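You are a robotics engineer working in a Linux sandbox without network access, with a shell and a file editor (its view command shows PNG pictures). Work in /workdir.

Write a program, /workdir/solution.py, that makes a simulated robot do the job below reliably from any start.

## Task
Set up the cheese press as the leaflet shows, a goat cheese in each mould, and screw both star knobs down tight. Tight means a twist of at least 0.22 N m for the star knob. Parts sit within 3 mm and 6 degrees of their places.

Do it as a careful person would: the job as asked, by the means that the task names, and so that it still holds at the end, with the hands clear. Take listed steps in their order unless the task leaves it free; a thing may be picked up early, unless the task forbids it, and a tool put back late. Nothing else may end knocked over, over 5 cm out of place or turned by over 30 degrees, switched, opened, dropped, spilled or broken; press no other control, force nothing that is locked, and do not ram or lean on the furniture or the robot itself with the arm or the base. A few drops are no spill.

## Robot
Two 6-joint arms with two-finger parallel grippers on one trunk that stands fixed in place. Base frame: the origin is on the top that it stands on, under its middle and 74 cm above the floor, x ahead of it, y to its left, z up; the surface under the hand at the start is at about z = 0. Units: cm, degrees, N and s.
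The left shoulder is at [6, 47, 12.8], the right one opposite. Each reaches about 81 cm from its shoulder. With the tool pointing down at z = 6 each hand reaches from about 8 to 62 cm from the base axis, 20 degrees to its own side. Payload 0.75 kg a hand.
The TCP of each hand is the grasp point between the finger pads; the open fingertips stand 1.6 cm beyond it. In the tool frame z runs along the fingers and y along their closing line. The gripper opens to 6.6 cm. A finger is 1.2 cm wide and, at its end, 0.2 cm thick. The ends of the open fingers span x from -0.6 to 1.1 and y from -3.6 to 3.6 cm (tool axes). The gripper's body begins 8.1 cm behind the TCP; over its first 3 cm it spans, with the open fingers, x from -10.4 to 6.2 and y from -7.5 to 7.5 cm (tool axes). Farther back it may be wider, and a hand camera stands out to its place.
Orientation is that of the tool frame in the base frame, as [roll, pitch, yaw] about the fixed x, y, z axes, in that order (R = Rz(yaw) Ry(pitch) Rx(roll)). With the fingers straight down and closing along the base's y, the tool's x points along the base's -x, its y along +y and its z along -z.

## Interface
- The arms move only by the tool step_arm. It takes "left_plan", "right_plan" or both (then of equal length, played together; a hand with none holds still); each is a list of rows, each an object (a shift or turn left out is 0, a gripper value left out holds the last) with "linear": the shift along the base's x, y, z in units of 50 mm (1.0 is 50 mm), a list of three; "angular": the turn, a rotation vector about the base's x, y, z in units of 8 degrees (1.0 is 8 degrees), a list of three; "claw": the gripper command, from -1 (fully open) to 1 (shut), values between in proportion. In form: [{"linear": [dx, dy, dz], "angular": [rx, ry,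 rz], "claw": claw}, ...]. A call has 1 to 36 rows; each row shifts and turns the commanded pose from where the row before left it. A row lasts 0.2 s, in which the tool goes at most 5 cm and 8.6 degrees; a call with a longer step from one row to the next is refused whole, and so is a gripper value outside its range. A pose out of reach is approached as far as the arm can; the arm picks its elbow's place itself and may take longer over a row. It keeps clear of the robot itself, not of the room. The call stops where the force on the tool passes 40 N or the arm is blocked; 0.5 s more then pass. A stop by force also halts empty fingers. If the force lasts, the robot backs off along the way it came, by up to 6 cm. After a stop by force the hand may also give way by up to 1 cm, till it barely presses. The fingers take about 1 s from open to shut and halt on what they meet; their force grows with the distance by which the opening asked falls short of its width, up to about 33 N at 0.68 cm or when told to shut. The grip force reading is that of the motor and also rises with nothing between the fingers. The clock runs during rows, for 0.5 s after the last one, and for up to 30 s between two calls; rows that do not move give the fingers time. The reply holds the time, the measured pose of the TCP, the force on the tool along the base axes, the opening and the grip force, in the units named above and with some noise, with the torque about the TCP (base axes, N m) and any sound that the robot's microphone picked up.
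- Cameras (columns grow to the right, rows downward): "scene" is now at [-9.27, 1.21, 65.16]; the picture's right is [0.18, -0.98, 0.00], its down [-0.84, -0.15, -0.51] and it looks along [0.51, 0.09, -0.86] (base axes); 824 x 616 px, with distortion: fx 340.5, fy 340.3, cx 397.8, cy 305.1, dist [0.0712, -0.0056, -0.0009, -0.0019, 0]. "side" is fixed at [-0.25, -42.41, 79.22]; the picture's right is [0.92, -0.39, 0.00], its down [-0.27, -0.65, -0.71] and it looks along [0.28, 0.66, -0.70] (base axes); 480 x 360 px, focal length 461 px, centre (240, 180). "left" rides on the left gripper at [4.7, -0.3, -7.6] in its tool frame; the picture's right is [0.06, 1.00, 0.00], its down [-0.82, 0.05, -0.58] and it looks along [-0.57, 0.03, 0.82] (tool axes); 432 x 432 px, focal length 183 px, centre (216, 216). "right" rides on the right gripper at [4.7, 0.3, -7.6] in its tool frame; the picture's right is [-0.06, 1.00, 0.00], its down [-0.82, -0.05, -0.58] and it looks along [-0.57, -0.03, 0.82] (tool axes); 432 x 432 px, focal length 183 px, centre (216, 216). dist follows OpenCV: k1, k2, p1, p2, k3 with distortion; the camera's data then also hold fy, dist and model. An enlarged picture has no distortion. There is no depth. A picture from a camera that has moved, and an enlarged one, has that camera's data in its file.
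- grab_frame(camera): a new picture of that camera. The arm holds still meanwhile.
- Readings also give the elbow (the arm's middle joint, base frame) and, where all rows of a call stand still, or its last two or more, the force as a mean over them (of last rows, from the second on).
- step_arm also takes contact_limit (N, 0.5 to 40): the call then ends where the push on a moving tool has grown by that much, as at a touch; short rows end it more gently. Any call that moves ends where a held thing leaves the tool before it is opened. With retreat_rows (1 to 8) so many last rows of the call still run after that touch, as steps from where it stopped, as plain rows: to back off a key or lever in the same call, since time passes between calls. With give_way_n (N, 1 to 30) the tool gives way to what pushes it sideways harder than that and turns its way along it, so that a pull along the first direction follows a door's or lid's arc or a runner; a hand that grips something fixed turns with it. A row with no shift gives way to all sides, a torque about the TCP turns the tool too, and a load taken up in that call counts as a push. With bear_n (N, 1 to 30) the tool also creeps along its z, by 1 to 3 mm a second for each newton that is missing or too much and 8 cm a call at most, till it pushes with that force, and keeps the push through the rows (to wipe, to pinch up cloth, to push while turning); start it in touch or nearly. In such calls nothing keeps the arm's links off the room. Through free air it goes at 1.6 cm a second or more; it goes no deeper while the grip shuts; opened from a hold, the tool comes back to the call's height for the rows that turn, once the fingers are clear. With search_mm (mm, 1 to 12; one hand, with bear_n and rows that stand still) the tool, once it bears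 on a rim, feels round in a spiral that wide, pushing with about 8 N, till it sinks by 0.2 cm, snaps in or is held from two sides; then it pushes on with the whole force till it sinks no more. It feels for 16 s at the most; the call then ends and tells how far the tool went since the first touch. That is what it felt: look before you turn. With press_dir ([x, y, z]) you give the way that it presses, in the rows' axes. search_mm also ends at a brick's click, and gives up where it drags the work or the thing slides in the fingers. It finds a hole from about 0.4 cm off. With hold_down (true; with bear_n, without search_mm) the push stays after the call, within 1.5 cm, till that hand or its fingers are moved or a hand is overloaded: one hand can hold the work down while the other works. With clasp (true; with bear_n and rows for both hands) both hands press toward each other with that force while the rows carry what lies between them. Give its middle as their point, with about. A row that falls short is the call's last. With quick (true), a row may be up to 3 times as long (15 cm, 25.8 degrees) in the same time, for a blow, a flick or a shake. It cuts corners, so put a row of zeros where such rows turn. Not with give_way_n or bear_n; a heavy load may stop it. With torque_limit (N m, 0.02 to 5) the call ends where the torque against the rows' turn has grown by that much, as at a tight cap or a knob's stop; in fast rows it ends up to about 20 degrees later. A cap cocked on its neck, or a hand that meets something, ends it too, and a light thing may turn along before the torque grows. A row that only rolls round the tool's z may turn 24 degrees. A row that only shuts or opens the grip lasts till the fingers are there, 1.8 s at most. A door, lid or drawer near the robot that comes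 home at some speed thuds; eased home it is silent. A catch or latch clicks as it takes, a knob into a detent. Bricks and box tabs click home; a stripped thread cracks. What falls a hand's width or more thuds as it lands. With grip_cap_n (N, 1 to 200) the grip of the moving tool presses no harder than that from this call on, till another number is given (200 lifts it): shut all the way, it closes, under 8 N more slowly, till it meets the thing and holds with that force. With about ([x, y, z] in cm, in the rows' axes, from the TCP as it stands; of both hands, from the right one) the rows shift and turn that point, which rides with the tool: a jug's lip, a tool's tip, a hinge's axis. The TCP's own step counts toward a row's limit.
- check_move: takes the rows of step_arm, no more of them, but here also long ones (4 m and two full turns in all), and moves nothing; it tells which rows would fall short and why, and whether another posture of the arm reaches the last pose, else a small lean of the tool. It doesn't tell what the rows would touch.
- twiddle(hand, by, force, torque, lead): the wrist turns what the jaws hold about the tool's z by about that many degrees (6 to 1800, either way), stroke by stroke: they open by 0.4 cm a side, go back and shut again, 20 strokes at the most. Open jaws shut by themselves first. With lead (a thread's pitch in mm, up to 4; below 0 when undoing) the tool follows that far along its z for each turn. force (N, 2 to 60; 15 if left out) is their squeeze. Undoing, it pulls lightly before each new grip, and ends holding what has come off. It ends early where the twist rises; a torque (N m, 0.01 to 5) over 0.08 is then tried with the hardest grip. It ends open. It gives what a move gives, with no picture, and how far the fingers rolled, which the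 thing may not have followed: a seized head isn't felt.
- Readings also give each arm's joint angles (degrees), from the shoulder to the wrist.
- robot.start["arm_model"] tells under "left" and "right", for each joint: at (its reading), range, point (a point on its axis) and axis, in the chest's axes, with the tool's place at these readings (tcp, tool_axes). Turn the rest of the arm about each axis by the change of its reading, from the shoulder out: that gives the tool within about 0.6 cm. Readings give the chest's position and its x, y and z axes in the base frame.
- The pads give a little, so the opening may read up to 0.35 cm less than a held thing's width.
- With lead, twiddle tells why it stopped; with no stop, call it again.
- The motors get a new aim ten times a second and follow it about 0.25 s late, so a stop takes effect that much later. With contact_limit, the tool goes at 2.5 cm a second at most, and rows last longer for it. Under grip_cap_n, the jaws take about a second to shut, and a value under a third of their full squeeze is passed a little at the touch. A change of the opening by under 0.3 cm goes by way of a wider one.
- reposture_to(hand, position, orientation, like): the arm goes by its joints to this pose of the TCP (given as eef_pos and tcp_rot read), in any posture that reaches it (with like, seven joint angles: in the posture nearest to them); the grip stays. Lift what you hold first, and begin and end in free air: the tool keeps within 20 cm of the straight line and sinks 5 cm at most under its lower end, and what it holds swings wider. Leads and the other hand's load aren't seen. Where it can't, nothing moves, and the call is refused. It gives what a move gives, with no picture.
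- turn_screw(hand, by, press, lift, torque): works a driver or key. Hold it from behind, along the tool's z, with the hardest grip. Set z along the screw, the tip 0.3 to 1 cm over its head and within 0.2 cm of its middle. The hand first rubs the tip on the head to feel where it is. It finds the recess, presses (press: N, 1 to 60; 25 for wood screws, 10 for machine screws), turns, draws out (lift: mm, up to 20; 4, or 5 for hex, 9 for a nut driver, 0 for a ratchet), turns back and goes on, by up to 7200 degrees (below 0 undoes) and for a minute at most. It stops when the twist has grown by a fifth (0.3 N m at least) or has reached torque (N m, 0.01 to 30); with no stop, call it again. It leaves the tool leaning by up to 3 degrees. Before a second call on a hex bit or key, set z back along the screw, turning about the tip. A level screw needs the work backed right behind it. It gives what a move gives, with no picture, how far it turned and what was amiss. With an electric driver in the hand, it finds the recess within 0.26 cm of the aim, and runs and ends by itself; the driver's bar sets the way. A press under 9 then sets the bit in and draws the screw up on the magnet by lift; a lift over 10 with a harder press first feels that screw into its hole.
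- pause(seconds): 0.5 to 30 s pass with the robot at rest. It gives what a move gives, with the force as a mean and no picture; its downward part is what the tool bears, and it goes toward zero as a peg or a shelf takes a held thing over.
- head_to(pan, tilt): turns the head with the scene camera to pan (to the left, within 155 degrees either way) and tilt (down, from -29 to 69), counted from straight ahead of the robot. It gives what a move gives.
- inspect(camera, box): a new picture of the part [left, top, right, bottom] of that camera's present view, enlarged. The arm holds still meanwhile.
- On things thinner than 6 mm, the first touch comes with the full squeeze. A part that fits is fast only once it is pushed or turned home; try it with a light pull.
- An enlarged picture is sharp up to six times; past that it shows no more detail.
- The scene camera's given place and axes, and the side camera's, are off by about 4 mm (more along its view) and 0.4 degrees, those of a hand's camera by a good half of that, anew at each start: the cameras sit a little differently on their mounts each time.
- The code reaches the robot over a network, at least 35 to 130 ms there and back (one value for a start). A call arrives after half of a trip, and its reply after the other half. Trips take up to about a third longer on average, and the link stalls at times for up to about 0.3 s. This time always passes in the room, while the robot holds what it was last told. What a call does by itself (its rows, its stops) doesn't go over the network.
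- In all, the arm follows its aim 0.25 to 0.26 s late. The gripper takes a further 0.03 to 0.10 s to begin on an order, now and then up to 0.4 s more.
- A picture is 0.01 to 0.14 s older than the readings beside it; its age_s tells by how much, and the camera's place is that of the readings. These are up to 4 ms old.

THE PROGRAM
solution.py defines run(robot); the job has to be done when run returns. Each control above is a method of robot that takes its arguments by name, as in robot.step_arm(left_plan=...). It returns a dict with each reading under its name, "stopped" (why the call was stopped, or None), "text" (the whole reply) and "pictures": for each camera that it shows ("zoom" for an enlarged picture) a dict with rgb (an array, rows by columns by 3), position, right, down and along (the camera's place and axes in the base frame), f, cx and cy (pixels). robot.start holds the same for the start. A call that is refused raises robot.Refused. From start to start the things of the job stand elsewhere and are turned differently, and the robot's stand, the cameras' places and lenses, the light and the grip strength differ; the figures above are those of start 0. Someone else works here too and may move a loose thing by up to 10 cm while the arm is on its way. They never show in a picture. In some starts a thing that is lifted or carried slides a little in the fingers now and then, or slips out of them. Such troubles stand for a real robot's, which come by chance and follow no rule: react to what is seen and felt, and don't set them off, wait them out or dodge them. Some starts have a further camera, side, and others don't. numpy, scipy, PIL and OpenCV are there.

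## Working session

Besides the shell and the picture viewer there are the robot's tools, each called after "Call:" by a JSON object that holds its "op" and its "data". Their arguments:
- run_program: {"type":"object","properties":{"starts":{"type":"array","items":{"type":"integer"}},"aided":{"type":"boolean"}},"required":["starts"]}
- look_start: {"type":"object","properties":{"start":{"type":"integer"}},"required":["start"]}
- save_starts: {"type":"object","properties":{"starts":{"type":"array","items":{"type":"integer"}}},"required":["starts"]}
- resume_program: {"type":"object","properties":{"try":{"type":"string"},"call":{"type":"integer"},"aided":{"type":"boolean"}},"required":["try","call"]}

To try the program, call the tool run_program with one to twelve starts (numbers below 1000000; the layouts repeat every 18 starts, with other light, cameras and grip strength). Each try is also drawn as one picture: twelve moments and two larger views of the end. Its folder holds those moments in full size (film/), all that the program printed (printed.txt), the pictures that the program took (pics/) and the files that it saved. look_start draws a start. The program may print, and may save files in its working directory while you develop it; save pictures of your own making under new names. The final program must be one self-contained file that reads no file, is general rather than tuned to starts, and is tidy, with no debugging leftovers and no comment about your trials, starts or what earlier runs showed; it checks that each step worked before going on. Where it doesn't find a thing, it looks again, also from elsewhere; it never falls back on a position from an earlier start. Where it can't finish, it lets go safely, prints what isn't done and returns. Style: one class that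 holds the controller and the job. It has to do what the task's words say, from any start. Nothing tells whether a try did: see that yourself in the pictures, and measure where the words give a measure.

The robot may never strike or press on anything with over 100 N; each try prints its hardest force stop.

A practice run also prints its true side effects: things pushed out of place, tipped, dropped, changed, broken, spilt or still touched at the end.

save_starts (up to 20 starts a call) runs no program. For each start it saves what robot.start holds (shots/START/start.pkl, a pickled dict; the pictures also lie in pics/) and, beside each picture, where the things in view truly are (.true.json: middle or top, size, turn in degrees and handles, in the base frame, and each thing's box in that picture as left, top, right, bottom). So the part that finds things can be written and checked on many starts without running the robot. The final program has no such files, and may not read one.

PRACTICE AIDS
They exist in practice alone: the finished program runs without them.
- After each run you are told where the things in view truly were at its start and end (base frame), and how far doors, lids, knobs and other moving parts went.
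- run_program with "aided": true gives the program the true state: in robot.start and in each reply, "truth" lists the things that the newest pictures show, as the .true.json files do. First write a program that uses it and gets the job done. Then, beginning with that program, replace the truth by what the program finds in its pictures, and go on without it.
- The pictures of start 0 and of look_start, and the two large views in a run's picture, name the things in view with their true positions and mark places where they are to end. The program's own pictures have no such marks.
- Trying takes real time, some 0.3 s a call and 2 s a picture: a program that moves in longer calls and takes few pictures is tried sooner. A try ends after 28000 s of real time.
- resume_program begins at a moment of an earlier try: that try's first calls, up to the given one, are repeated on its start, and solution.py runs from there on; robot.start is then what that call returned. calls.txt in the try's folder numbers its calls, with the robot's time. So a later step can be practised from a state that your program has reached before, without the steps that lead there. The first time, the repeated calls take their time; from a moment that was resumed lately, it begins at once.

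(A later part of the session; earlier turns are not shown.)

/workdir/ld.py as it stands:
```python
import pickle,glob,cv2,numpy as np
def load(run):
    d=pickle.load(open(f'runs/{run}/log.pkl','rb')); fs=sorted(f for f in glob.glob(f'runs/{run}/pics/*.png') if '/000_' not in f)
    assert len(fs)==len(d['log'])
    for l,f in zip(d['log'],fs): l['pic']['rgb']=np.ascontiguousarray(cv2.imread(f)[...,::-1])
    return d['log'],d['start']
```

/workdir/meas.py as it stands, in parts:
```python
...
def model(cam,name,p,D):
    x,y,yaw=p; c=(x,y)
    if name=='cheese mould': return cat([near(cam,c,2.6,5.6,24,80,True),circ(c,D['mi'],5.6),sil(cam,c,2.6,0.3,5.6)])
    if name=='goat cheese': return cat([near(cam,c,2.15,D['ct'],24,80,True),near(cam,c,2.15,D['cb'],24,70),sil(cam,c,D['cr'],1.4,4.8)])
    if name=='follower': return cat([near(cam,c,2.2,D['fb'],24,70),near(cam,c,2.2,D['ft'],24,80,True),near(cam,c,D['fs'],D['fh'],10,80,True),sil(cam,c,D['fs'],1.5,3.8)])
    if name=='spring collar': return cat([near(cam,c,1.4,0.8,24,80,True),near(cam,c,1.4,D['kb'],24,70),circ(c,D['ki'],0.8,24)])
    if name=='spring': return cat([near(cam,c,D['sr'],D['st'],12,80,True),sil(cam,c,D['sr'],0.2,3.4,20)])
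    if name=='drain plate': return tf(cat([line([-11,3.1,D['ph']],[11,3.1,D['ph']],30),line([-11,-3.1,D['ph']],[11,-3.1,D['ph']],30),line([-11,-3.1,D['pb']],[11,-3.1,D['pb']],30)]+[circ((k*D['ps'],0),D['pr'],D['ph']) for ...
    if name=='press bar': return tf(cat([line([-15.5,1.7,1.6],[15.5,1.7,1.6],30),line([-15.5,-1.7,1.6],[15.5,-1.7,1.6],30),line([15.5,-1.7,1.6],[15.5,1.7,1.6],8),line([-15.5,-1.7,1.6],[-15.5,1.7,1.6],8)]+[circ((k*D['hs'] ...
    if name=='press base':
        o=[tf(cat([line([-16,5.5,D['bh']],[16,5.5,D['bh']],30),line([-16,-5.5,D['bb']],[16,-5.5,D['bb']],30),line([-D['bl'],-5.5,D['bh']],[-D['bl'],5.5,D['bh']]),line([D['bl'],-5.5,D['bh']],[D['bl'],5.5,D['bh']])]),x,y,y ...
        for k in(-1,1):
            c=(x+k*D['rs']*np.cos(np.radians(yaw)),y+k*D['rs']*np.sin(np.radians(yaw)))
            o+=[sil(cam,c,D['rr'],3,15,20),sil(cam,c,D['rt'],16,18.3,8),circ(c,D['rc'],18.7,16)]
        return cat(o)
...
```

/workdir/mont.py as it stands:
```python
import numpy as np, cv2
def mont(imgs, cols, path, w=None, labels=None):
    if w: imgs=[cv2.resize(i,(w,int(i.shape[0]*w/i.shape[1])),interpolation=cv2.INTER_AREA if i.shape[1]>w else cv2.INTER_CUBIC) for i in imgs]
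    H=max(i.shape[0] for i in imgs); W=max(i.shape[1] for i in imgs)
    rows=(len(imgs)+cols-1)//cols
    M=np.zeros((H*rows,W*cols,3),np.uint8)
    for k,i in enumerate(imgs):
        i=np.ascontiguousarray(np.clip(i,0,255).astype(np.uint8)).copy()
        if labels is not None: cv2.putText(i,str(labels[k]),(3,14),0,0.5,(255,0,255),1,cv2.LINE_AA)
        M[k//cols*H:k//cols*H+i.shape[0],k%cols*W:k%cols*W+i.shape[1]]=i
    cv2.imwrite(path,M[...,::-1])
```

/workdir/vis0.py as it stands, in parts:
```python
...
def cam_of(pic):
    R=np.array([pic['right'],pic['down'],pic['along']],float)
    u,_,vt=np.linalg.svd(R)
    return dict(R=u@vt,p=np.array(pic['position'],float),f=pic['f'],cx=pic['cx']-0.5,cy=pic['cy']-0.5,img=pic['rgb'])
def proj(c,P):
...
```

View /workdir/pics/a.png

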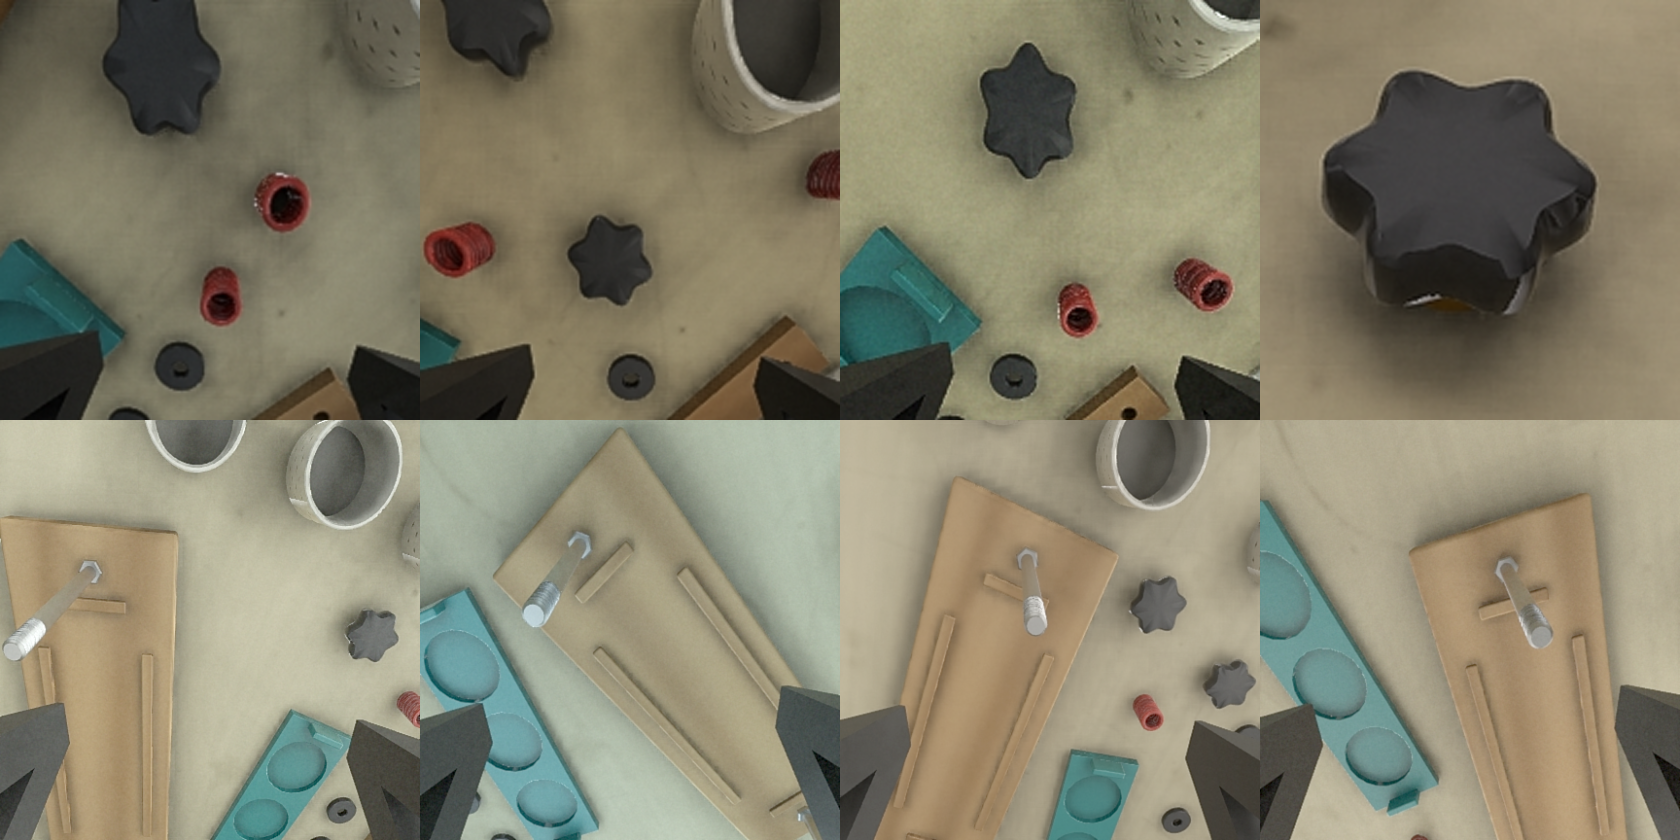

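```bash
mkdir -p /workdir/src; cd /workdir; cat > src/a_vision.py <<'E'
"""Sets up the cheese press: plate, moulds, cheeses, followers, bar, collars, springs, collars and knobs.

The parts are found by fitting their outlines to the pictures. The same fits tell where each hand truly is
and how a part lies in the fingers. Lengths are in cm, angles in degrees; a pose is a 4 x 4 matrix.
"""
from types import SimpleNamespace as Record

import cv2
import numpy as np
from scipy.spatial.transform import Rotation

# ---------------------------------------------------------------- poses


def pose(place=(0, 0, 0), turn=(0, 0, 0)):
    """The pose with this origin and rotation vector."""
    T = np.eye(4)
    T[:3, :3] = cv2.Rodrigues(np.radians(np.array(turn, float)))[0]
    T[:3, 3] = place
    return T


def inv(T):
    return np.linalg.inv(T)


def put(T, points):
    return np.asarray(points, float) @ T[:3, :3].T + T[:3, 3]


def shifted(T, step):
    return pose(step) @ T


def moved(T, step, about=None):
    """T after a shift step[:3] and a turn step[3:] about its own origin or a given point."""
    about = T[:3, 3] if about is None else about
    return pose(about + step[:3], step[3:]) @ pose(-about) @ T


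def gap(A, B):
    """The shift and turn that take A to B."""
    return np.r_[B[:3, 3] - A[:3, 3], Rotation.from_matrix(B[:3, :3] @ A[:3, :3].T).as_rotvec(degrees=True)]


def norm(v):
    return float(np.linalg.norm(v))


def yaw_of(T):
    return float(np.degrees(np.arctan2(T[1, 0], T[0, 0])))


def tilt_of(T):
    return float(np.degrees(np.arccos(np.clip(T[2, 2], -1, 1))))


def wrap(angle, period=360):
    return (angle + period / 2) % period - period / 2


# ---------------------------------------------------------------- the shapes of the parts


def prism(rim, z0, z1, bevel, **more):
    """An upright solid with this outline. Its edges are drawn a little inside where they are rounded."""
    along = np.roll(rim, -1, 0) - np.roll(rim, 1, 0)
    along /= np.linalg.norm(along, axis=1, keepdims=True)
    fields = dict(bore=0, sign=1, lines=True, feet=True, creases=True, solid=True, weight=1.0)
    return Record(rim=rim, out=along[:, ::-1] * [1, -1], z0=z0, z1=z1, inset=0.29 * bevel, **{**fields, **more})


def disc(r, z0, z1, x=0.0, bevel=0.0, lobe=0.0, **more):
    a = np.linspace(0, 2 * np.pi, 72 if lobe else int(np.clip(24 * r, 24, 56)), endpoint=False)
    radius = r + lobe * np.cos(6 * a)
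    rim = np.c_[x + radius * np.cos(a), radius * np.sin(a)]
    return prism(rim, z0, z1, bevel, **{'x': x, 'r': r, 'half': None, 'lines': not lobe, **more})


def block(hx, hy, z0, z1, x=0.0, bevel=0.0, **more):
    u = np.linspace(-1, 1, max(5, int(2.2 * hx)) + 2)[1:-1] * hx
    v = np.linspace(-1, 1, max(5, int(3.0 * hy)) + 2)[1:-1] * hy
    sides = [np.c_[u, 0 * u - hy], np.c_[0 * v + hx, v], np.c_[-u, 0 * u + hy], np.c_[0 * v - hx, -v]]
    solid = prism(np.vstack(sides) + [x, 0], z0, z1, bevel, x=x, r=None, half=(hx, hy), lines=False, **more)
    solid.out = np.vstack([np.tile(n, (len(s), 1)) for s, n in zip(sides, [(0, -1), (1, 0), (0, 1), (-1, 0)])])
    return solid


def ring(r, z, x=0.0, **more):
    """The rim of a hole or a face: an edge without a solid."""
    return disc(r, z, z, x, solid=False, lines=False, feet=False, **{'sign': 0, **more})


ROD_X, ROD_TOP, POCKET_X = 13.5, 18.7, 6.6
SHAPES = {
    'base': [block(16, 5.5, 0, 2, bevel=0.25, creases=False)]
    + [disc(0.4, 2.7, 16.2, s * ROD_X, sign=0, feet=False, creases=False, weight=0.5) for s in (-1, 1)]
    + [disc(0.4, 16.2, ROD_TOP - 0.1, s * ROD_X, sign=0, feet=False, creases=False) for s in (-1, 1)],
    'plate': [block(11, 3.1, 0, 1.0)] + [ring(2.67, 1.0, k * POCKET_X) for k in (-1, 0, 1)]
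    + [block(0.25, 1.4, 1.0, 3.0, s * 10.75, bevel=0.1, feet=False, weight=0.0) for s in (-1, 1)],
    'mould': [disc(2.6, 0, 5.6, bore=2.4, sign=0, bevel=0.05, creases=False), ring(2.4, 5.6, sign=1)],
    'cheese': [disc(2.15, 0, 3.8, bevel=0.2, sign=0)],
    'follower': [disc(2.2, 0, 0.8, bevel=0.15, creases=False), disc(0.85, 0.8, 4, bevel=0.1, feet=False)],
    'bar': [block(15.5, 1.7, 0, 1.6)] + [ring(0.49, 1.6, s * ROD_X) for s in (-1, 1)],
    'collar': [disc(1.4, 0, 0.8, bevel=0.05, creases=False), ring(0.465, 0.8)],
    'spring': [disc(0.9, 0, 3.6, bevel=0.15, creases=False), ring(0.58, 3.5)],
    'knob': [disc(1.8, 1.3, 2.6, lobe=0.22, bevel=0.2, creases=False), disc(0.8, 0, 1.3, weight=0.0)],
    'board': [block(12, 3.5, 0, 1.2, bevel=0.3, creases=False)],
}
# The mix of log red, green and blue in which a part stands out, and the contrast that makes a clear edge.
TINTS = {
    'base': ((1, -0.6, -0.4), 0.10), 'bar': ((1, -0.6, -0.4), 0.10), 'plate': ((-1, 0.8, 0.2), 0.25),
    'mould': ((-0.3, -0.4, -0.3), 0.12), 'cheese': ((1, 0.3, -1), 0.2), 'follower': ((0.4, 0.6, -1), 0.3),
    'collar': ((-0.4, -0.4, -0.2), 0.2), 'knob': ((-0.4, -0.4, -0.2), 0.2), 'spring': ((1, -1, 0), 0.3),
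    'board': ((-1, 0, 1), 0.3),
}
SYMMETRY = {'base': 180, 'plate': 180, 'bar': 180, 'board': 180, 'knob': 60}


def new_part(kind, T):
    return Record(kind=kind, T=T, state='loose', score=0.0)


def height(kind):
    return max(s.z1 for s in SHAPES[kind])


def edges_of(part, eye):
    """Points on the edges that face the eye: place, tangent, outward direction, sign and weight of each."""
    eye = put(inv(part.T), eye)
    rows = []

    def add(points, tangent, out, sign, weight, keep):
        n = len(points)
        rows.append(np.c_[points, np.broadcast_to(tangent, (n, 3)), np.broadcast_to(out, (n, 3)),
                          np.broadcast_to(sign, n), np.broadcast_to(weight, n)][keep])

    for s in SHAPES[part.kind]:
        if not s.weight:
            continue
        n = len(s.rim)
        facing = ((eye[:2] - s.rim) * s.out).sum(1) > 0
        tangent = np.c_[-s.out[:, 1], s.out[:, 0], np.zeros(n)]
        for z, up in ((s.z1, 1), (s.z0, -1))[:1 + s.feet]:
            face = (eye[2] - z) * up > 0
            points = np.c_[s.rim - s.inset * s.out, np.full(n, z - up * s.inset)]
            if not s.solid:
                add(points, tangent, np.c_[s.out, np.zeros(n)], s.sign, s.weight, np.full(n, face))
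                continue
            out = np.c_[s.out, np.full(n, up)]
            add(points, tangent, out, s.sign, s.weight, facing != face)
            add(points, tangent, out, 0, 0.4 * s.weight, facing & face & s.creases)
        way = eye[:2] - (s.x, 0)
        if s.lines and norm(way) > 1.05 * s.r:
            z = np.linspace(s.z0, s.z1, int(np.clip(5 * (s.z1 - s.z0), 3, 14)) + 2)[1:-1]
            for side in (-1, 1):
                a = np.arctan2(way[1], way[0]) + side * np.arccos(s.r / norm(way))
                out = np.array([np.cos(a), np.sin(a), 0])
                add(np.outer(z, (0, 0, 1)) + s.r * out + (s.x, 0, 0), (0, 0, 1), out, s.sign, s.weight, z == z)
    E = np.vstack(rows)
    R = part.T[:3, :3]
    return np.c_[put(part.T, E[:, :3]), E[:, 3:6] @ R.T, E[:, 6:9] @ R.T, E[:, 9:]]


def hides(part, points, eye, margin):
    """Which of the points the part, grown by the margin, hides from the eye."""
    back = inv(part.T)
    P = put(back, points)
    D = put(back, eye) - P
    D[np.abs(D) < 1e-6] = 1e-6
    hidden = np.zeros(len(P), bool)
    for s in SHAPES[part.kind]:
        if not s.solid:
            continue
        Q = P - (s.x, 0, 0)
        slack = margin - s.inset
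        spans = [(2, s.z0 - min(slack, 0), s.z1 + min(slack, 0))]
        if s.half:
            spans += [(k, -s.half[k] - slack, s.half[k] + slack) for k in (0, 1)]
        t0, t1 = np.zeros(len(P)), np.ones(len(P))
        for k, low, high in spans:
            a, b = (low - Q[:, k]) / D[:, k], (high - Q[:, k]) / D[:, k]
            t0, t1 = np.maximum(t0, np.minimum(a, b)), np.minimum(t1, np.maximum(a, b))
        hit = t0 < t1
        if s.r:
            def off(t):
                return np.hypot(Q[:, 0] + t * D[:, 0], Q[:, 1] + t * D[:, 1])
            nearest = -(Q[:, :2] * D[:, :2]).sum(1) / (D[:, :2] ** 2).sum(1)
            hit &= (off(np.clip(nearest, t0, t1)) < s.r + slack) & (np.maximum(off(t0), off(t1)) > s.bore - slack)
        hidden |= hit
    return hidden


# ---------------------------------------------------------------- pictures


def new_view(picture):
    """A picture with its camera; the pose's axes are the picture's right, its down and the line of sight."""
    u, _, vt = np.linalg.svd(np.array([picture['right'], picture['down'], picture['along']], float).T)
    T = pose(picture['position'])
    T[:3, :3] = u @ vt
    rgb = cv2.GaussianBlur(np.asarray(picture['rgb'], np.float32), (0, 0), 0.8)
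    return Record(T=T, f=picture['f'], centre=np.array([picture['cx'], picture['cy']]) - 0.5, rgb=rgb,
                  log=np.log(rgb + 12), free=np.ones(rgb.shape[:2], np.uint8))


def project(view, points):
    q = (np.asarray(points, float) - view.T[:3, 3]) @ view.T[:3, :3]
    return q[..., :2] / np.maximum(q[..., 2:], 0.1) * view.f + view.centre


def on_level(view, pixels, z):
    """Where the lines of sight of these pixels meet the height z."""
    pixels = np.asarray(pixels, float)
    rays = np.concatenate([(pixels - view.centre) / view.f, np.ones(pixels.shape[:-1] + (1,))], -1) @ view.T[:3, :3].T
    return view.T[:3, 3] + rays * ((z - view.T[2, 3]) / np.minimum(rays[..., 2:], -1e-3))


def sample(image, pixels):
    """The image's values at a two-dimensional array of places."""
    pixels = np.clip(pixels, -9, 9999).astype(np.float32)
    return cv2.remap(image, pixels[..., 0], pixels[..., 1], cv2.INTER_LINEAR, borderMode=cv2.BORDER_REPLICATE)


def in_view(view, pixels, border=3):
    h, w = view.free.shape
    u, v = np.rint(np.clip(pixels, -9, 9999)).astype(int).T
    inside = (u >= border) & (u < w - border) & (v >= border) & (v < h - border)
    return (inside & (view.free[np.clip(v, 0, h - 1), np.clip(u, 0, w - 1)] > 0)).T


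def outline(view, part, others=()):
    """The edge points of a part that the view shows, with their pixels and outward normals in the picture."""
    eye = view.T[:3, 3]
    E = edges_of(part, eye)
    E = E[in_view(view, project(view, E[:, :3])) & ((E[:, :3] - eye) @ view.T[:3, 2] > 1)]
    for other in others:
        if len(E):
            E = E[~hides(other, E[:, :3], eye, -0.04 if other is part else 0.12)]
    P = E[:, :3]
    uv = project(view, P)
    along = project(view, P + 0.01 * E[:, 3:6]) - uv
    n = along[:, ::-1] * [1, -1] / (np.linalg.norm(along, axis=1, keepdims=True) + 1e-9)
    n *= np.where(((project(view, P + 0.01 * E[:, 6:9]) - uv) * n).sum(1) < 0, -1, 1)[:, None]
    return Record(P=P, uv=uv, n=n, sign=E[:, 9], weight=E[:, 10])


def contrast(view, kind, line, shifts, width=1.5):
    """How clear an edge there is at each point of the outline, for each shift of it in the picture: -1 to 1."""
    mix, clear = TINTS[kind]
    at = line.uv[:, None] + shifts
    step = sample(view.log, at - width * line.n[:, None]) - sample(view.log, at + width * line.n[:, None])
    signed = np.clip(step @ np.float32(mix) / clear, -0.5, 1)
    any_way = np.clip(np.abs(step).max(2) / 0.16, 0, 1.0) * 1.3 - 0.3
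    return np.where(line.sign[:, None] > 0, signed, any_way) * in_view(view, at, 0)


def best_shift(view, parts, others, reach):
    """The shift in the picture, within reach pixels, that lays the parts' outlines best on its edges."""
    lines = [(p.kind, outline(view, p, others)) for p in parts]
    lines = [(kind, line) for kind, line in lines if len(line.P) > 3]
    best, score = np.zeros(2), 0.0
    step = max(reach / 9, 1.0)
    while lines:
        span = np.arange(-np.ceil(reach / step), np.ceil(reach / step) + 1) * step
        shifts = best + np.stack(np.meshgrid(span, span), -1).reshape(-1, 2)
        total = sum(line.weight @ contrast(view, kind, line, shifts, max(1.5, 0.9 * step)) for kind, line in lines)
        total = total.reshape(len(span), -1) / sum(line.weight.sum() for _, line in lines)
        total = cv2.GaussianBlur(total, (3, 3), 0.5).ravel()
        best, score = shifts[total.argmax()], float(total.max())
        if step == 1:
            break
        reach, step = 1.5 * step, max(step / 4, 1.0)
    return best, score


def nearest_edges(view, kind, line, reach):
    """For each point of the outline, how far along its normal the picture's edge lies, and how clear it is."""
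    s = np.arange(-reach - 1.5, reach + 1.6, 0.5)
    at = line.uv[:, None] + s[:, None] * line.n[:, None]
    side = (line.n[:, ::-1] * [1, -1])[:, None]
    profile = (sample(view.rgb, at - side) + sample(view.rgb, at) + sample(view.rgb, at + side)) / 3
    slope = np.linalg.norm(profile[:, 3:-1] - profile[:, 1:-3], axis=2)
    log = np.log(profile + 12)
    step = log[:, :-6] - log[:, 6:]
    mix, clear = TINTS[kind]
    clarity = np.where(line.sign[:, None] > 0, step @ np.float32(mix) / clear, np.abs(step).max(2) / 0.12)
    a, b, c = slope[:, :-2], slope[:, 1:-1], slope[:, 2:]
    merit = (b >= a) & (b >= c) & (clarity > 0.3)
    merit = merit * np.sqrt(b * np.clip(clarity, 0, 1.5)) * np.exp(-0.7 * (s[3:-3] / reach) ** 2)
    pick = np.arange(len(merit)), merit.argmax(1)
    a, b, c = a[pick], b[pick], c[pick]
    offset = s[3:-3][pick[1]] + np.clip(0.25 * (a - c) / np.minimum(a - 2 * b + c, -1e-3), -0.5, 0.5)
    return offset, np.clip(clarity[pick], 0, 1) * (merit[pick] > 0)


def fit(views, parts, others=(), camera=None, reaches=(4, 2.5, 2)):
    """Moves parts, and the views' common camera, till the outlines lie on the pictures' edges.

    parts holds (part, spread) pairs; a spread gives the six standard deviations of its pose, as camera does.
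    Each part gets a score: the share of its outline that was found.
    """
    spreads = np.concatenate([np.zeros(6) if camera is None else camera] + [s for _, s in parts]).astype(float)
    free = spreads > 0
    total = np.zeros(len(spreads))
    for reach in reaches:
        A, residuals, sigmas, weights, owners, shown = [], [], [], [], [], []
        for view in views:
            eye, R = view.T[:3, 3], view.T[:3, :3]
            for k, (part, _) in enumerate(parts):
                line = outline(view, part, others)
                if not len(line.P):
                    continue
                offset, clarity = nearest_edges(view, part.kind, line, reach)
                q = (line.P - eye) @ R
                scale = view.f / q[:, 2]
                g = np.c_[line.n, -(line.n * q[:, :2]).sum(1) / q[:, 2]] * scale[:, None] @ R.T
                rows = np.zeros((len(g), len(spreads)))
                rows[:, :6] = -np.c_[g, np.radians(np.cross(line.P - eye, g))]
                rows[:, 6 * k + 6:6 * k + 12] = np.c_[g, np.radians(np.cross(line.P - part.T[:3, 3], g))]
                A.append(rows[:, free])
                residuals.append(offset)
                sigmas.append(np.hypot(0.35, 0.012 * scale))
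                weights.append(line.weight * clarity)
                shown.append(line.weight)
                owners.append(np.full(len(g), k))
        for part, _ in parts:
            part.score = part.shown = 0.0
        if not A:
            return
        A, (r, sigma, weight, owner, shown) = np.vstack(A), map(np.concatenate, (residuals, sigmas, weights, owners, shown))
        x = np.zeros(free.sum())
        for softness in np.linspace(reach / 2, 0, 6) if free.any() else ():
            w = weight / (1 + ((r - A @ x) / (1.3 * sigma + softness)) ** 2) ** 2 / (2 * sigma) ** 2
            x = np.linalg.solve((A.T * w) @ A + np.diag(spreads[free] ** -2.0),
                                A.T @ (w * r) - total[free] / spreads[free] ** 2)
        step = np.zeros(len(spreads))
        step[free] = x
        total += step
        for view in views:
            view.T = moved(view.T, step[:6])
        found = np.minimum(2 * weight, shown) * (np.abs(r - A @ x) < 0.3 + 1.5 * sigma)
        for k, (part, _) in enumerate(parts):
            part.T = moved(part.T, step[6 * k + 6:6 * k + 12])
            part.shown = float(shown[owner == k].sum())
            part.score = float(found[owner == k].sum() / max(part.shown, 12))


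def on_table(kind, spread):
    """The spread of a part that stands on a level surface."""
    return np.array([spread, spread, 0, 0, 0, (kind in SYMMETRY) * spread * (30 if kind == 'knob' else 5)])


def settle_on(view, part, others, reach):
    """Slides a standing part by up to reach to where the view shows it; gives the match of its outline."""
    centre = put(part.T, (0, 0, height(part.kind) / 2 if part.kind != 'base' else 2))
    pixels = reach * view.f / norm(centre - view.T[:3, 3])
    turns = np.arange(0, 60, 10) if part.kind == 'knob' else (0,)
    start, tries = part.T, []
    for turn in turns:
        part.T = start @ pose(turn=(0, 0, turn))
        shift, score = best_shift(view, [part], others, pixels)
        tries.append((score, shifted(part.T, on_level(view, project(view, centre) + shift, centre[2]) - centre)))
    score, part.T = max(tries, key=lambda t: t[0])
    return score
E
cat > dbg.py <<'E'
import sys; sys.path.insert(0,'/workdir/src')
import numpy as np, cv2
from a_vision import *
np.set_printoptions(precision=2,suppress=True,linewidth=170)
NAMES={'press base':'base','drain plate':'plate','cheese mould':'mould','goat cheese':'cheese','follower':'follower','press bar':'bar','spring collar':'collar','spring':'spring','star knob':'knob'}
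def truth_parts(things):
    return [new_part(NAMES[t['name']],pose((t['centre'][0],t['centre'][1],t['foot_top_z'][0]),(0,0,t['yaw']))) for t in things]
def overlay(view,parts,others=None,k=1,gamma=0.8):
    im=np.clip((view.rgb/255)**gamma*255,0,255).astype(np.uint8)
    im[view.free==0]//=2
    if k!=1: im=cv2.resize(im,None,fx=k,fy=k,interpolation=cv2.INTER_CUBIC)
    for p in parts:
        l=outline(view,p,parts if others is None else others)
        if not len(l.P): continue
        off,cl=nearest_edges(view,p.kind,l,2)
        for (u,v),o,c in zip((l.uv+.5)*k-.5,off,cl):
            cv2.circle(im,(int(u*16),int(v*16)),12,(0,255,0) if c>0 and abs(o)<.9 else (255,0,255),-1,cv2.LINE_AA,4)
    return im
E
cat > t1.py <<'E'
from dbg import *
from ld import load
from mont import mont
import json,time
ims=[]
for s in (3,4,8,9,13,17):
    L,st=load(f'005_start{s}')
    P=truth_parts(json.load(open(f'shots/{s}/pics/000_scene.true.json'))['things']); P0=[p.T.copy() for p in P]
    V=[new_view(l['pic']) for l in L if l['tag'] in('l','r')]; C0=V[0].T.copy()
    t=time.time()
    for v in V:
        for p in P:
            if in_view(v,project(v,p.T[:3,3])[None])[0] and p.kind not in('bar',): settle_on(v,p,P,0.9)
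    d=np.median([p.T[:3,3]-q[:3,3] for p,q in zip(P,P0)],0)
    P[11].T=shifted(P[11].T,d)
    fit(V,[(p,on_table(p.kind,.5)) for p in P],P,reaches=(6,4,2.5))
    fit(V,[(p,on_table(p.kind,.5)) for p in P],P,camera=[0,0,.6,.4,.4,0],reaches=(3,2,2))
    print(s,round(time.time()-t,1),gap(C0,V[0].T),' '.join(f'{p.kind[:3]}{p.score:.2f}' for p in P))
    A=np.array([p.T[:2,3] for p in P]); B=np.array([q[:2,3] for q in P0])
    M,_=cv2.estimateAffinePartial2D(A,B,method=cv2.LMEDS); a=A-A.mean(0); b=B-B.mean(0); 
    th=np.arctan2((a[:,0]*b[:,1]-a[:,1]*b[:,0]).sum(),(a*b).sum()); a=a@np.array([[np.cos(th),np.sin(th)],[-np.sin(th),np.cos(th)]])
    print('   shift',A.mean(0)-B.mean(0),'rot',np.degrees(th).round(2),'scale',((a*b).sum()/(b*b).sum()).round(4),'res mm',np.linalg.norm(a-b,axis=1).round(2)*10)
    if s in(8,9): ims+=[overlay(v,P) for v in V]
mont(ims,2,'pics/a.png')
E
python3 t1.py
```

```text
3 0.9 [0.   0.   0.04 0.11 0.06 0.  ] bas0.65 pla1.00 mou0.95 che0.95 fol0.87 mou0.87 che0.98 fol0.83 mou0.82 che0.99 fol0.84 bar1.00 col0.92 col0.86 spr0.78 col0.91
   shift [ 0.24 -0.1 ] rot 0.0 scale 0.9999 res mm [0.4 0.6 0.3 0.4 0.8 0.5 0.3 0.3 0.4 0.2 0.5 0.5 0.4 0.5 1.3 0.8]
4 1.1 [ 0.    0.   -0.51  0.23 -0.14  0.  ] bas0.67 pla0.99 mou0.84 che0.96 fol0.87 mou0.86 che0.98 fol0.90 mou0.82 che1.00 fol0.88 bar0.98 col0.89 col0.92 spr0.82 col1.00
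   shift [ 0.64 -0.09] rot 0.15 scale 1.0012 res mm [1.  0.8 0.7 0.2 0.5 0.4 0.2 0.4 0.4 1.  0.5 1.1 0.4 0.1 1.1 0.9]
8 0.5 [ 0.    0.   -0.43  0.15  0.03  0.  ] bas0.59 pla1.00 mou0.89 che0.98 fol0.86 mou0.78 che0.99 fol0.90 mou0.73 che0.99 fol0.88 bar0.99 col0.88 col0.90 spr0.77 col0.95
   shift [ 0.07 -0.29] rot 0.01 scale 0.9995 res mm [1.1 0.5 0.5 0.4 0.8 1.2 0.4 1.  0.2 0.3 1.3 0.9 0.2 0.7 1.1 0.5]
9 0.6 [ 0.    0.    0.59 -0.09 -0.04  0.  ] bas0.79 pla0.99 mou0.89 che0.95 fol0.92 mou0.81 che0.98 fol0.92 mou0.78 che0.97 fol0.93 bar0.94 col0.82 col0.80 spr0.79 col0.92
   shift [0.11 0.44] rot -0.07 scale 0.9987 res mm [1.6 0.8 1.  0.4 0.1 0.4 0.8 0.5 0.3 0.5 2.1 0.4 0.5 1.  0.7 0.6]
13 0.8 [ 0.    0.    0.2   0.11  0.14 -0.  ] bas0.79 pla0.98 mou0.92 che0.95 fol0.80 mou0.79 che0.96 fol0.88 mou0.85 che0.98 fol0.86 bar1.00 col0.94 col0.95 spr0.79 col0.89
   shift [-0.6  -0.01] rot -0.2 scale 0.9996 res mm [0.8 1.  0.8 0.4 0.5 0.5 0.3 0.3 0.4 0.1 1.1 0.5 0.8 0.6 0.8 0.3]
17 0.7 [ 0.    0.   -0.96  0.   -0.16 -0.  ] bas0.32 pla0.99 mou0.85 che0.99 fol0.82 mou0.83 che0.98 fol0.79 mou0.87 che1.00 fol0.78 bar0.91 col0.86 col0.88 spr0.80 col0.92
   shift [0.12 0.51] rot -0.11 scale 1.0051 res mm [3.6 0.7 1.6 0.8 0.9 0.7 1.  1.6 0.8 1.2 2.5 1.2 1.9 0.9 0.6 1. ]
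```

View /workdir/pics/a.png

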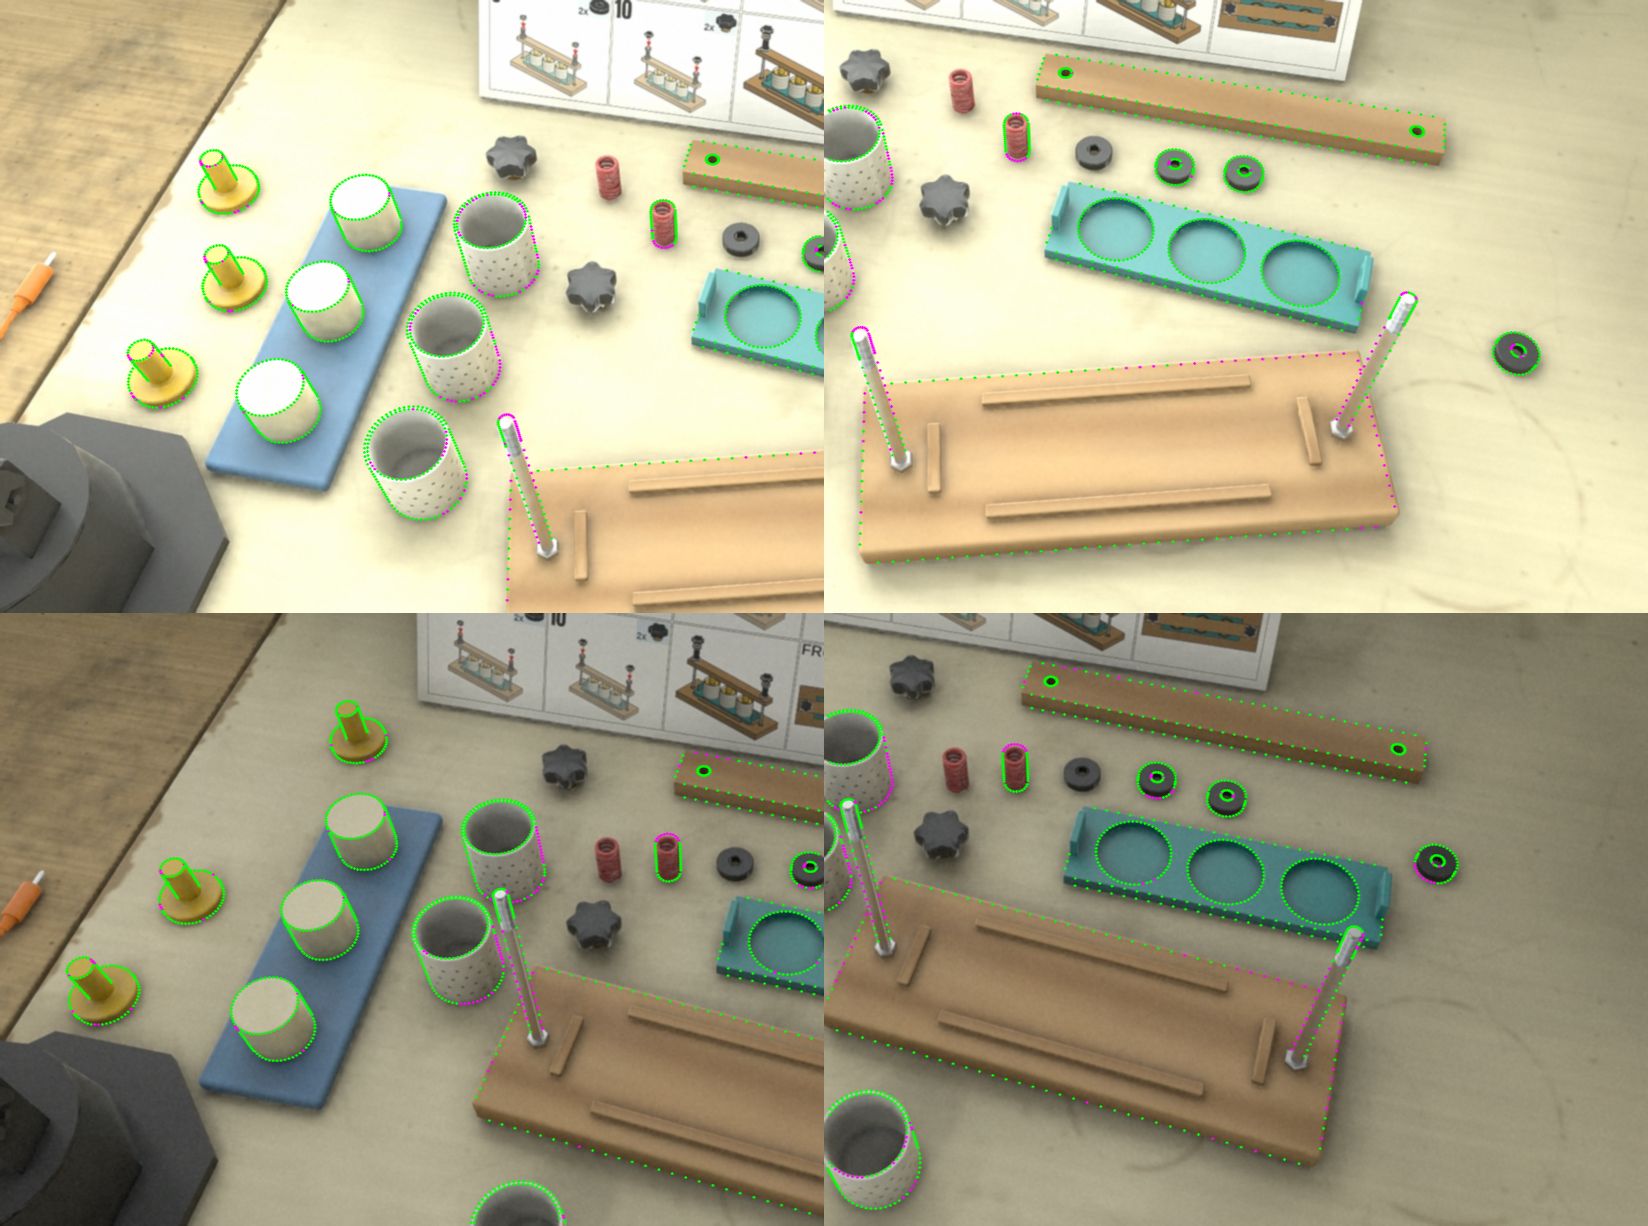

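```bash
cd /workdir; cat > t2.py <<'E'
from dbg import *
from ld import load
from mont import mont
ims=[]
def tool(r,h):
    T=pose(r[h+'_eef_pos']); T[:3,:3]=Rotation.from_euler('xyz',r[h+'_tcp_rot'],degrees=True).as_matrix(); return T
for s in (3,4,8,9,13,17):
    L,st=load(f'005_start{s}')
    for h in('left','right'):
        S=[l for l in L if l['cam']==h and l['tag'] in('a','b')]
        M=np.mean([inv(tool(l['read'],h))@new_view(l['pic']).T for l in S if l['tag']=='b'],0)
        med=np.percentile([l['pic']['rgb'] for l in S],75,axis=0).astype(np.float32)
        g=cv2.GaussianBlur(med.mean(2),(0,0),.7)
        def fitline(a,b):
            a=np.array(a,float);b=np.array(b,float)
            for reach in(9,3):
                t=(b-a)/norm(b-a); n=np.array([t[1],-t[0]]); P=a+(b-a)*np.linspace(0,1,15)[:,None]; o=np.arange(-reach,reach+.01,.25)
                pr=sample(g,P[:,None]+o[:,None]*n); d=np.abs(pr[:,4:]-pr[:,:-4]); w=np.clip(d-d.max(1,keepdims=True)*.7,0,None); k=(w*o[2:-2]).sum(1)/w.sum(1)
                from scipy.stats import theilslopes
                c=theilslopes(k,np.linspace(0,1,15),method='joint'); a,b=a+n*c[1],b+n*(c[0]+c[1])
            return np.cross([*a,1],[*b,1]),a,b
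        dx=0 if h=='left' else -4
        out=[]
        for side in(0,1):
            if h=='left': ls=[((145,182),(90,195)),((159,185),(159,196)),((154,214),(130,268))] if side==0 else [((290,190),(345,210)),((276,189),(275,200)),((280,220),(300,275))]
            else: ls=[((432-a[0],a[1]),(432-b[0],b[1])) for a,b in ([((290,190),(345,210)),((276,189),(275,200)),((280,220),(300,275))] if side==0 else [((145,182),(90,195)),((159,185),(159,196)),((154,214),(130,268))])]
            F=[fitline(*l) for l in ls]
            c1=np.cross(F[0][0],F[1][0]); c2=np.cross(F[2][0],F[1][0])
            pts=np.array([F[0][2],c1[:2]/c1[2],c2[:2]/c2[2],F[2][2]])
            rays=np.c_[(pts-215.5)/S[0]['pic']['f'],np.ones(4)]@M[:3,:3].T
            y=(-3.3,3.3)[side]; X=M[:3,3]+rays*((y-M[1,3])/rays[:,1:2])
            out.append((pts[1:3].ravel(),X[:,[0,2]].ravel()))
        print(s,h[0],S[0]['pic']['f'],M[:3,3],out[0][0].round(1),out[1][0].round(1))
        print('      ',out[0][1],out[1][1])
        if s==13: ims.append(med)
        if s==13: print(M.round(4))
mont(ims,2,'pics/a.png',w=700)
E
python3 t2.py | sed 's/  */ /g'
```

```text
3 l 183.0 [ 4.69 -0.33 -7.62] [161.3 174.2 160.5 193.4] [277.2 181.5 273.4 198.7]
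 [ 2.41 -3.61 0.25 2.71 -0.69 2.06 -1.36 -2.92] [ 2.33 -3.49 0.65 1.67 -0.36 1.53 -1.16 -3.09]
3 r 183.0 [ 4.7 0.23 -7.59] [157.6 176.5 157.3 197.6] [267.7 160.6 277.8 193. ]
 [ 2.55 -3.52 0.76 2.15 -0.11 1.28 -0.88 -3.22] [ 2.17 -3.47 0.68 3.96 -0.19 1.23 -0.9 -3.1 ]
4 l 183.0 [ 4.74 -0.24 -7.63] [153.9 178.1 156.4 195.4] [275.7 185.3 271.4 201.8]
 [ 2.31 -3.52 0.55 1.55 -0.5 1.54 -1.15 -2.99] [ 2.27 -3.63 0.54 1.49 -0.5 1.47 -1.28 -3.06]
4 r 183.0 [ 4.73 0.34 -7.58] [155. 183. 159.1 199.4] [276.7 175.3 275.6 193.4]
 [ 2.29 -3.44 0.56 1.8 -0.46 1.74 -1.3 -2.95] [ 2.46 -3.61 0.75 1.47 -0.19 1.23 -0.89 -3.15]
8 l 183.0 [ 4.66 -0.3 -7.62] [157.6 174.4 157.4 193.6] [275.5 181.5 271.5 198.2]
 [ 2.36 -3.56 0.44 2.1 -0.51 1.61 -1.18 -3.04] [ 2.3 -3.54 0.54 1.81 -0.49 1.72 -1.31 -3.06]
8 r 183.0 [ 4.65 0.28 -7.58] [164.2 171.7 157.4 197.7] [266. 163.3 276.4 188.5]
 [ 2.17 -3.51 0.39 3.67 -0.24 1.41 -1.03 -3.15] [ 2.26 -3.53 0.4 4.11 -0.05 1.41 -0.79 -3.21]
9 l 183.0 [ 4.69 -0.3 -7.62] [160.7 164.5 128.3 257.9] [277.8 174.7 279.2 197.6]
 [ 2.3 -3.58 0.74 2.93 -0.85 -2.84 -0.8 -3.23] [ 2.25 -3.54 0.99 1.75 0.15 0.73 -0.63 -3.4 ]
9 r 183.0 [ 4.68 0.26 -7.59] [151.2 181. 155.3 198. ] [274. 173.8 273.7 192.8]
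 [ 2.42 -3.51 0.91 1.15 -0.04 1.04 -0.83 -3.27] [ 2.38 -3.49 0.47 2.23 -0.52 1.81 -1.26 -2.93]
13 l 183.0 [ 4.73 -0.25 -7.62] [157. 175.4 158.2 193.2] [274.9 181.8 271.1 198.2]
 [ 2.36 -3.5 0.46 2.12 -0.56 1.91 -1.28 -2.9 ] [ 2.39 -3.58 0.62 1.79 -0.37 1.69 -1.18 -3.09]
[[ 0.06 -0.82 -0.57 4.73]
 [ 1. 0.05 0.03 -0.25]
 [-0. -0.57 0.82 -7.62]
 [ 0. 0. 0. 1. ]]
13 r 183.0 [ 4.73 0.32 -7.58] [162.2 166.3 153.8 196.8] [265.1 163.2 279.1 196. ]
 [ 2.27 -3.45 0.82 3.73 0.08 1.1 -0.73 -3.25] [ 2.38 -3.6 0.49 4.1 -0.03 0.66 -0.66 -3.27]
[[-0.06 -0.82 -0.57 4.73]
 [ 1. -0.05 -0.03 0.32]
 [-0. -0.57 0.82 -7.58]
 [ 0. 0. 0. 1. ]]
17 l 183.0 [ 4.66 -0.25 -7.63] [171.4 157.8 159.9 189.5] [274.4 173.3 279.3 197.9]
 [ 2.05 -3.54 0.12 6.1 -0.59 2.3 -1.35 -2.92] [ 2.24 -3.61 0.88 2.18 0.19 0.59 -0.58 -3.45]
17 r 183.0 [ 4.66 0.31 -7.59] [156.6 181. 160.2 197. ] [271.5 173.3 273.6 193.1]
 [ 2.3 -3.46 0.49 2.05 -0.49 1.94 -1.35 -2.97] [ 2.4 -3.57 0.36 2.5 -0.46 1.64 -1.18 -3.02]
```

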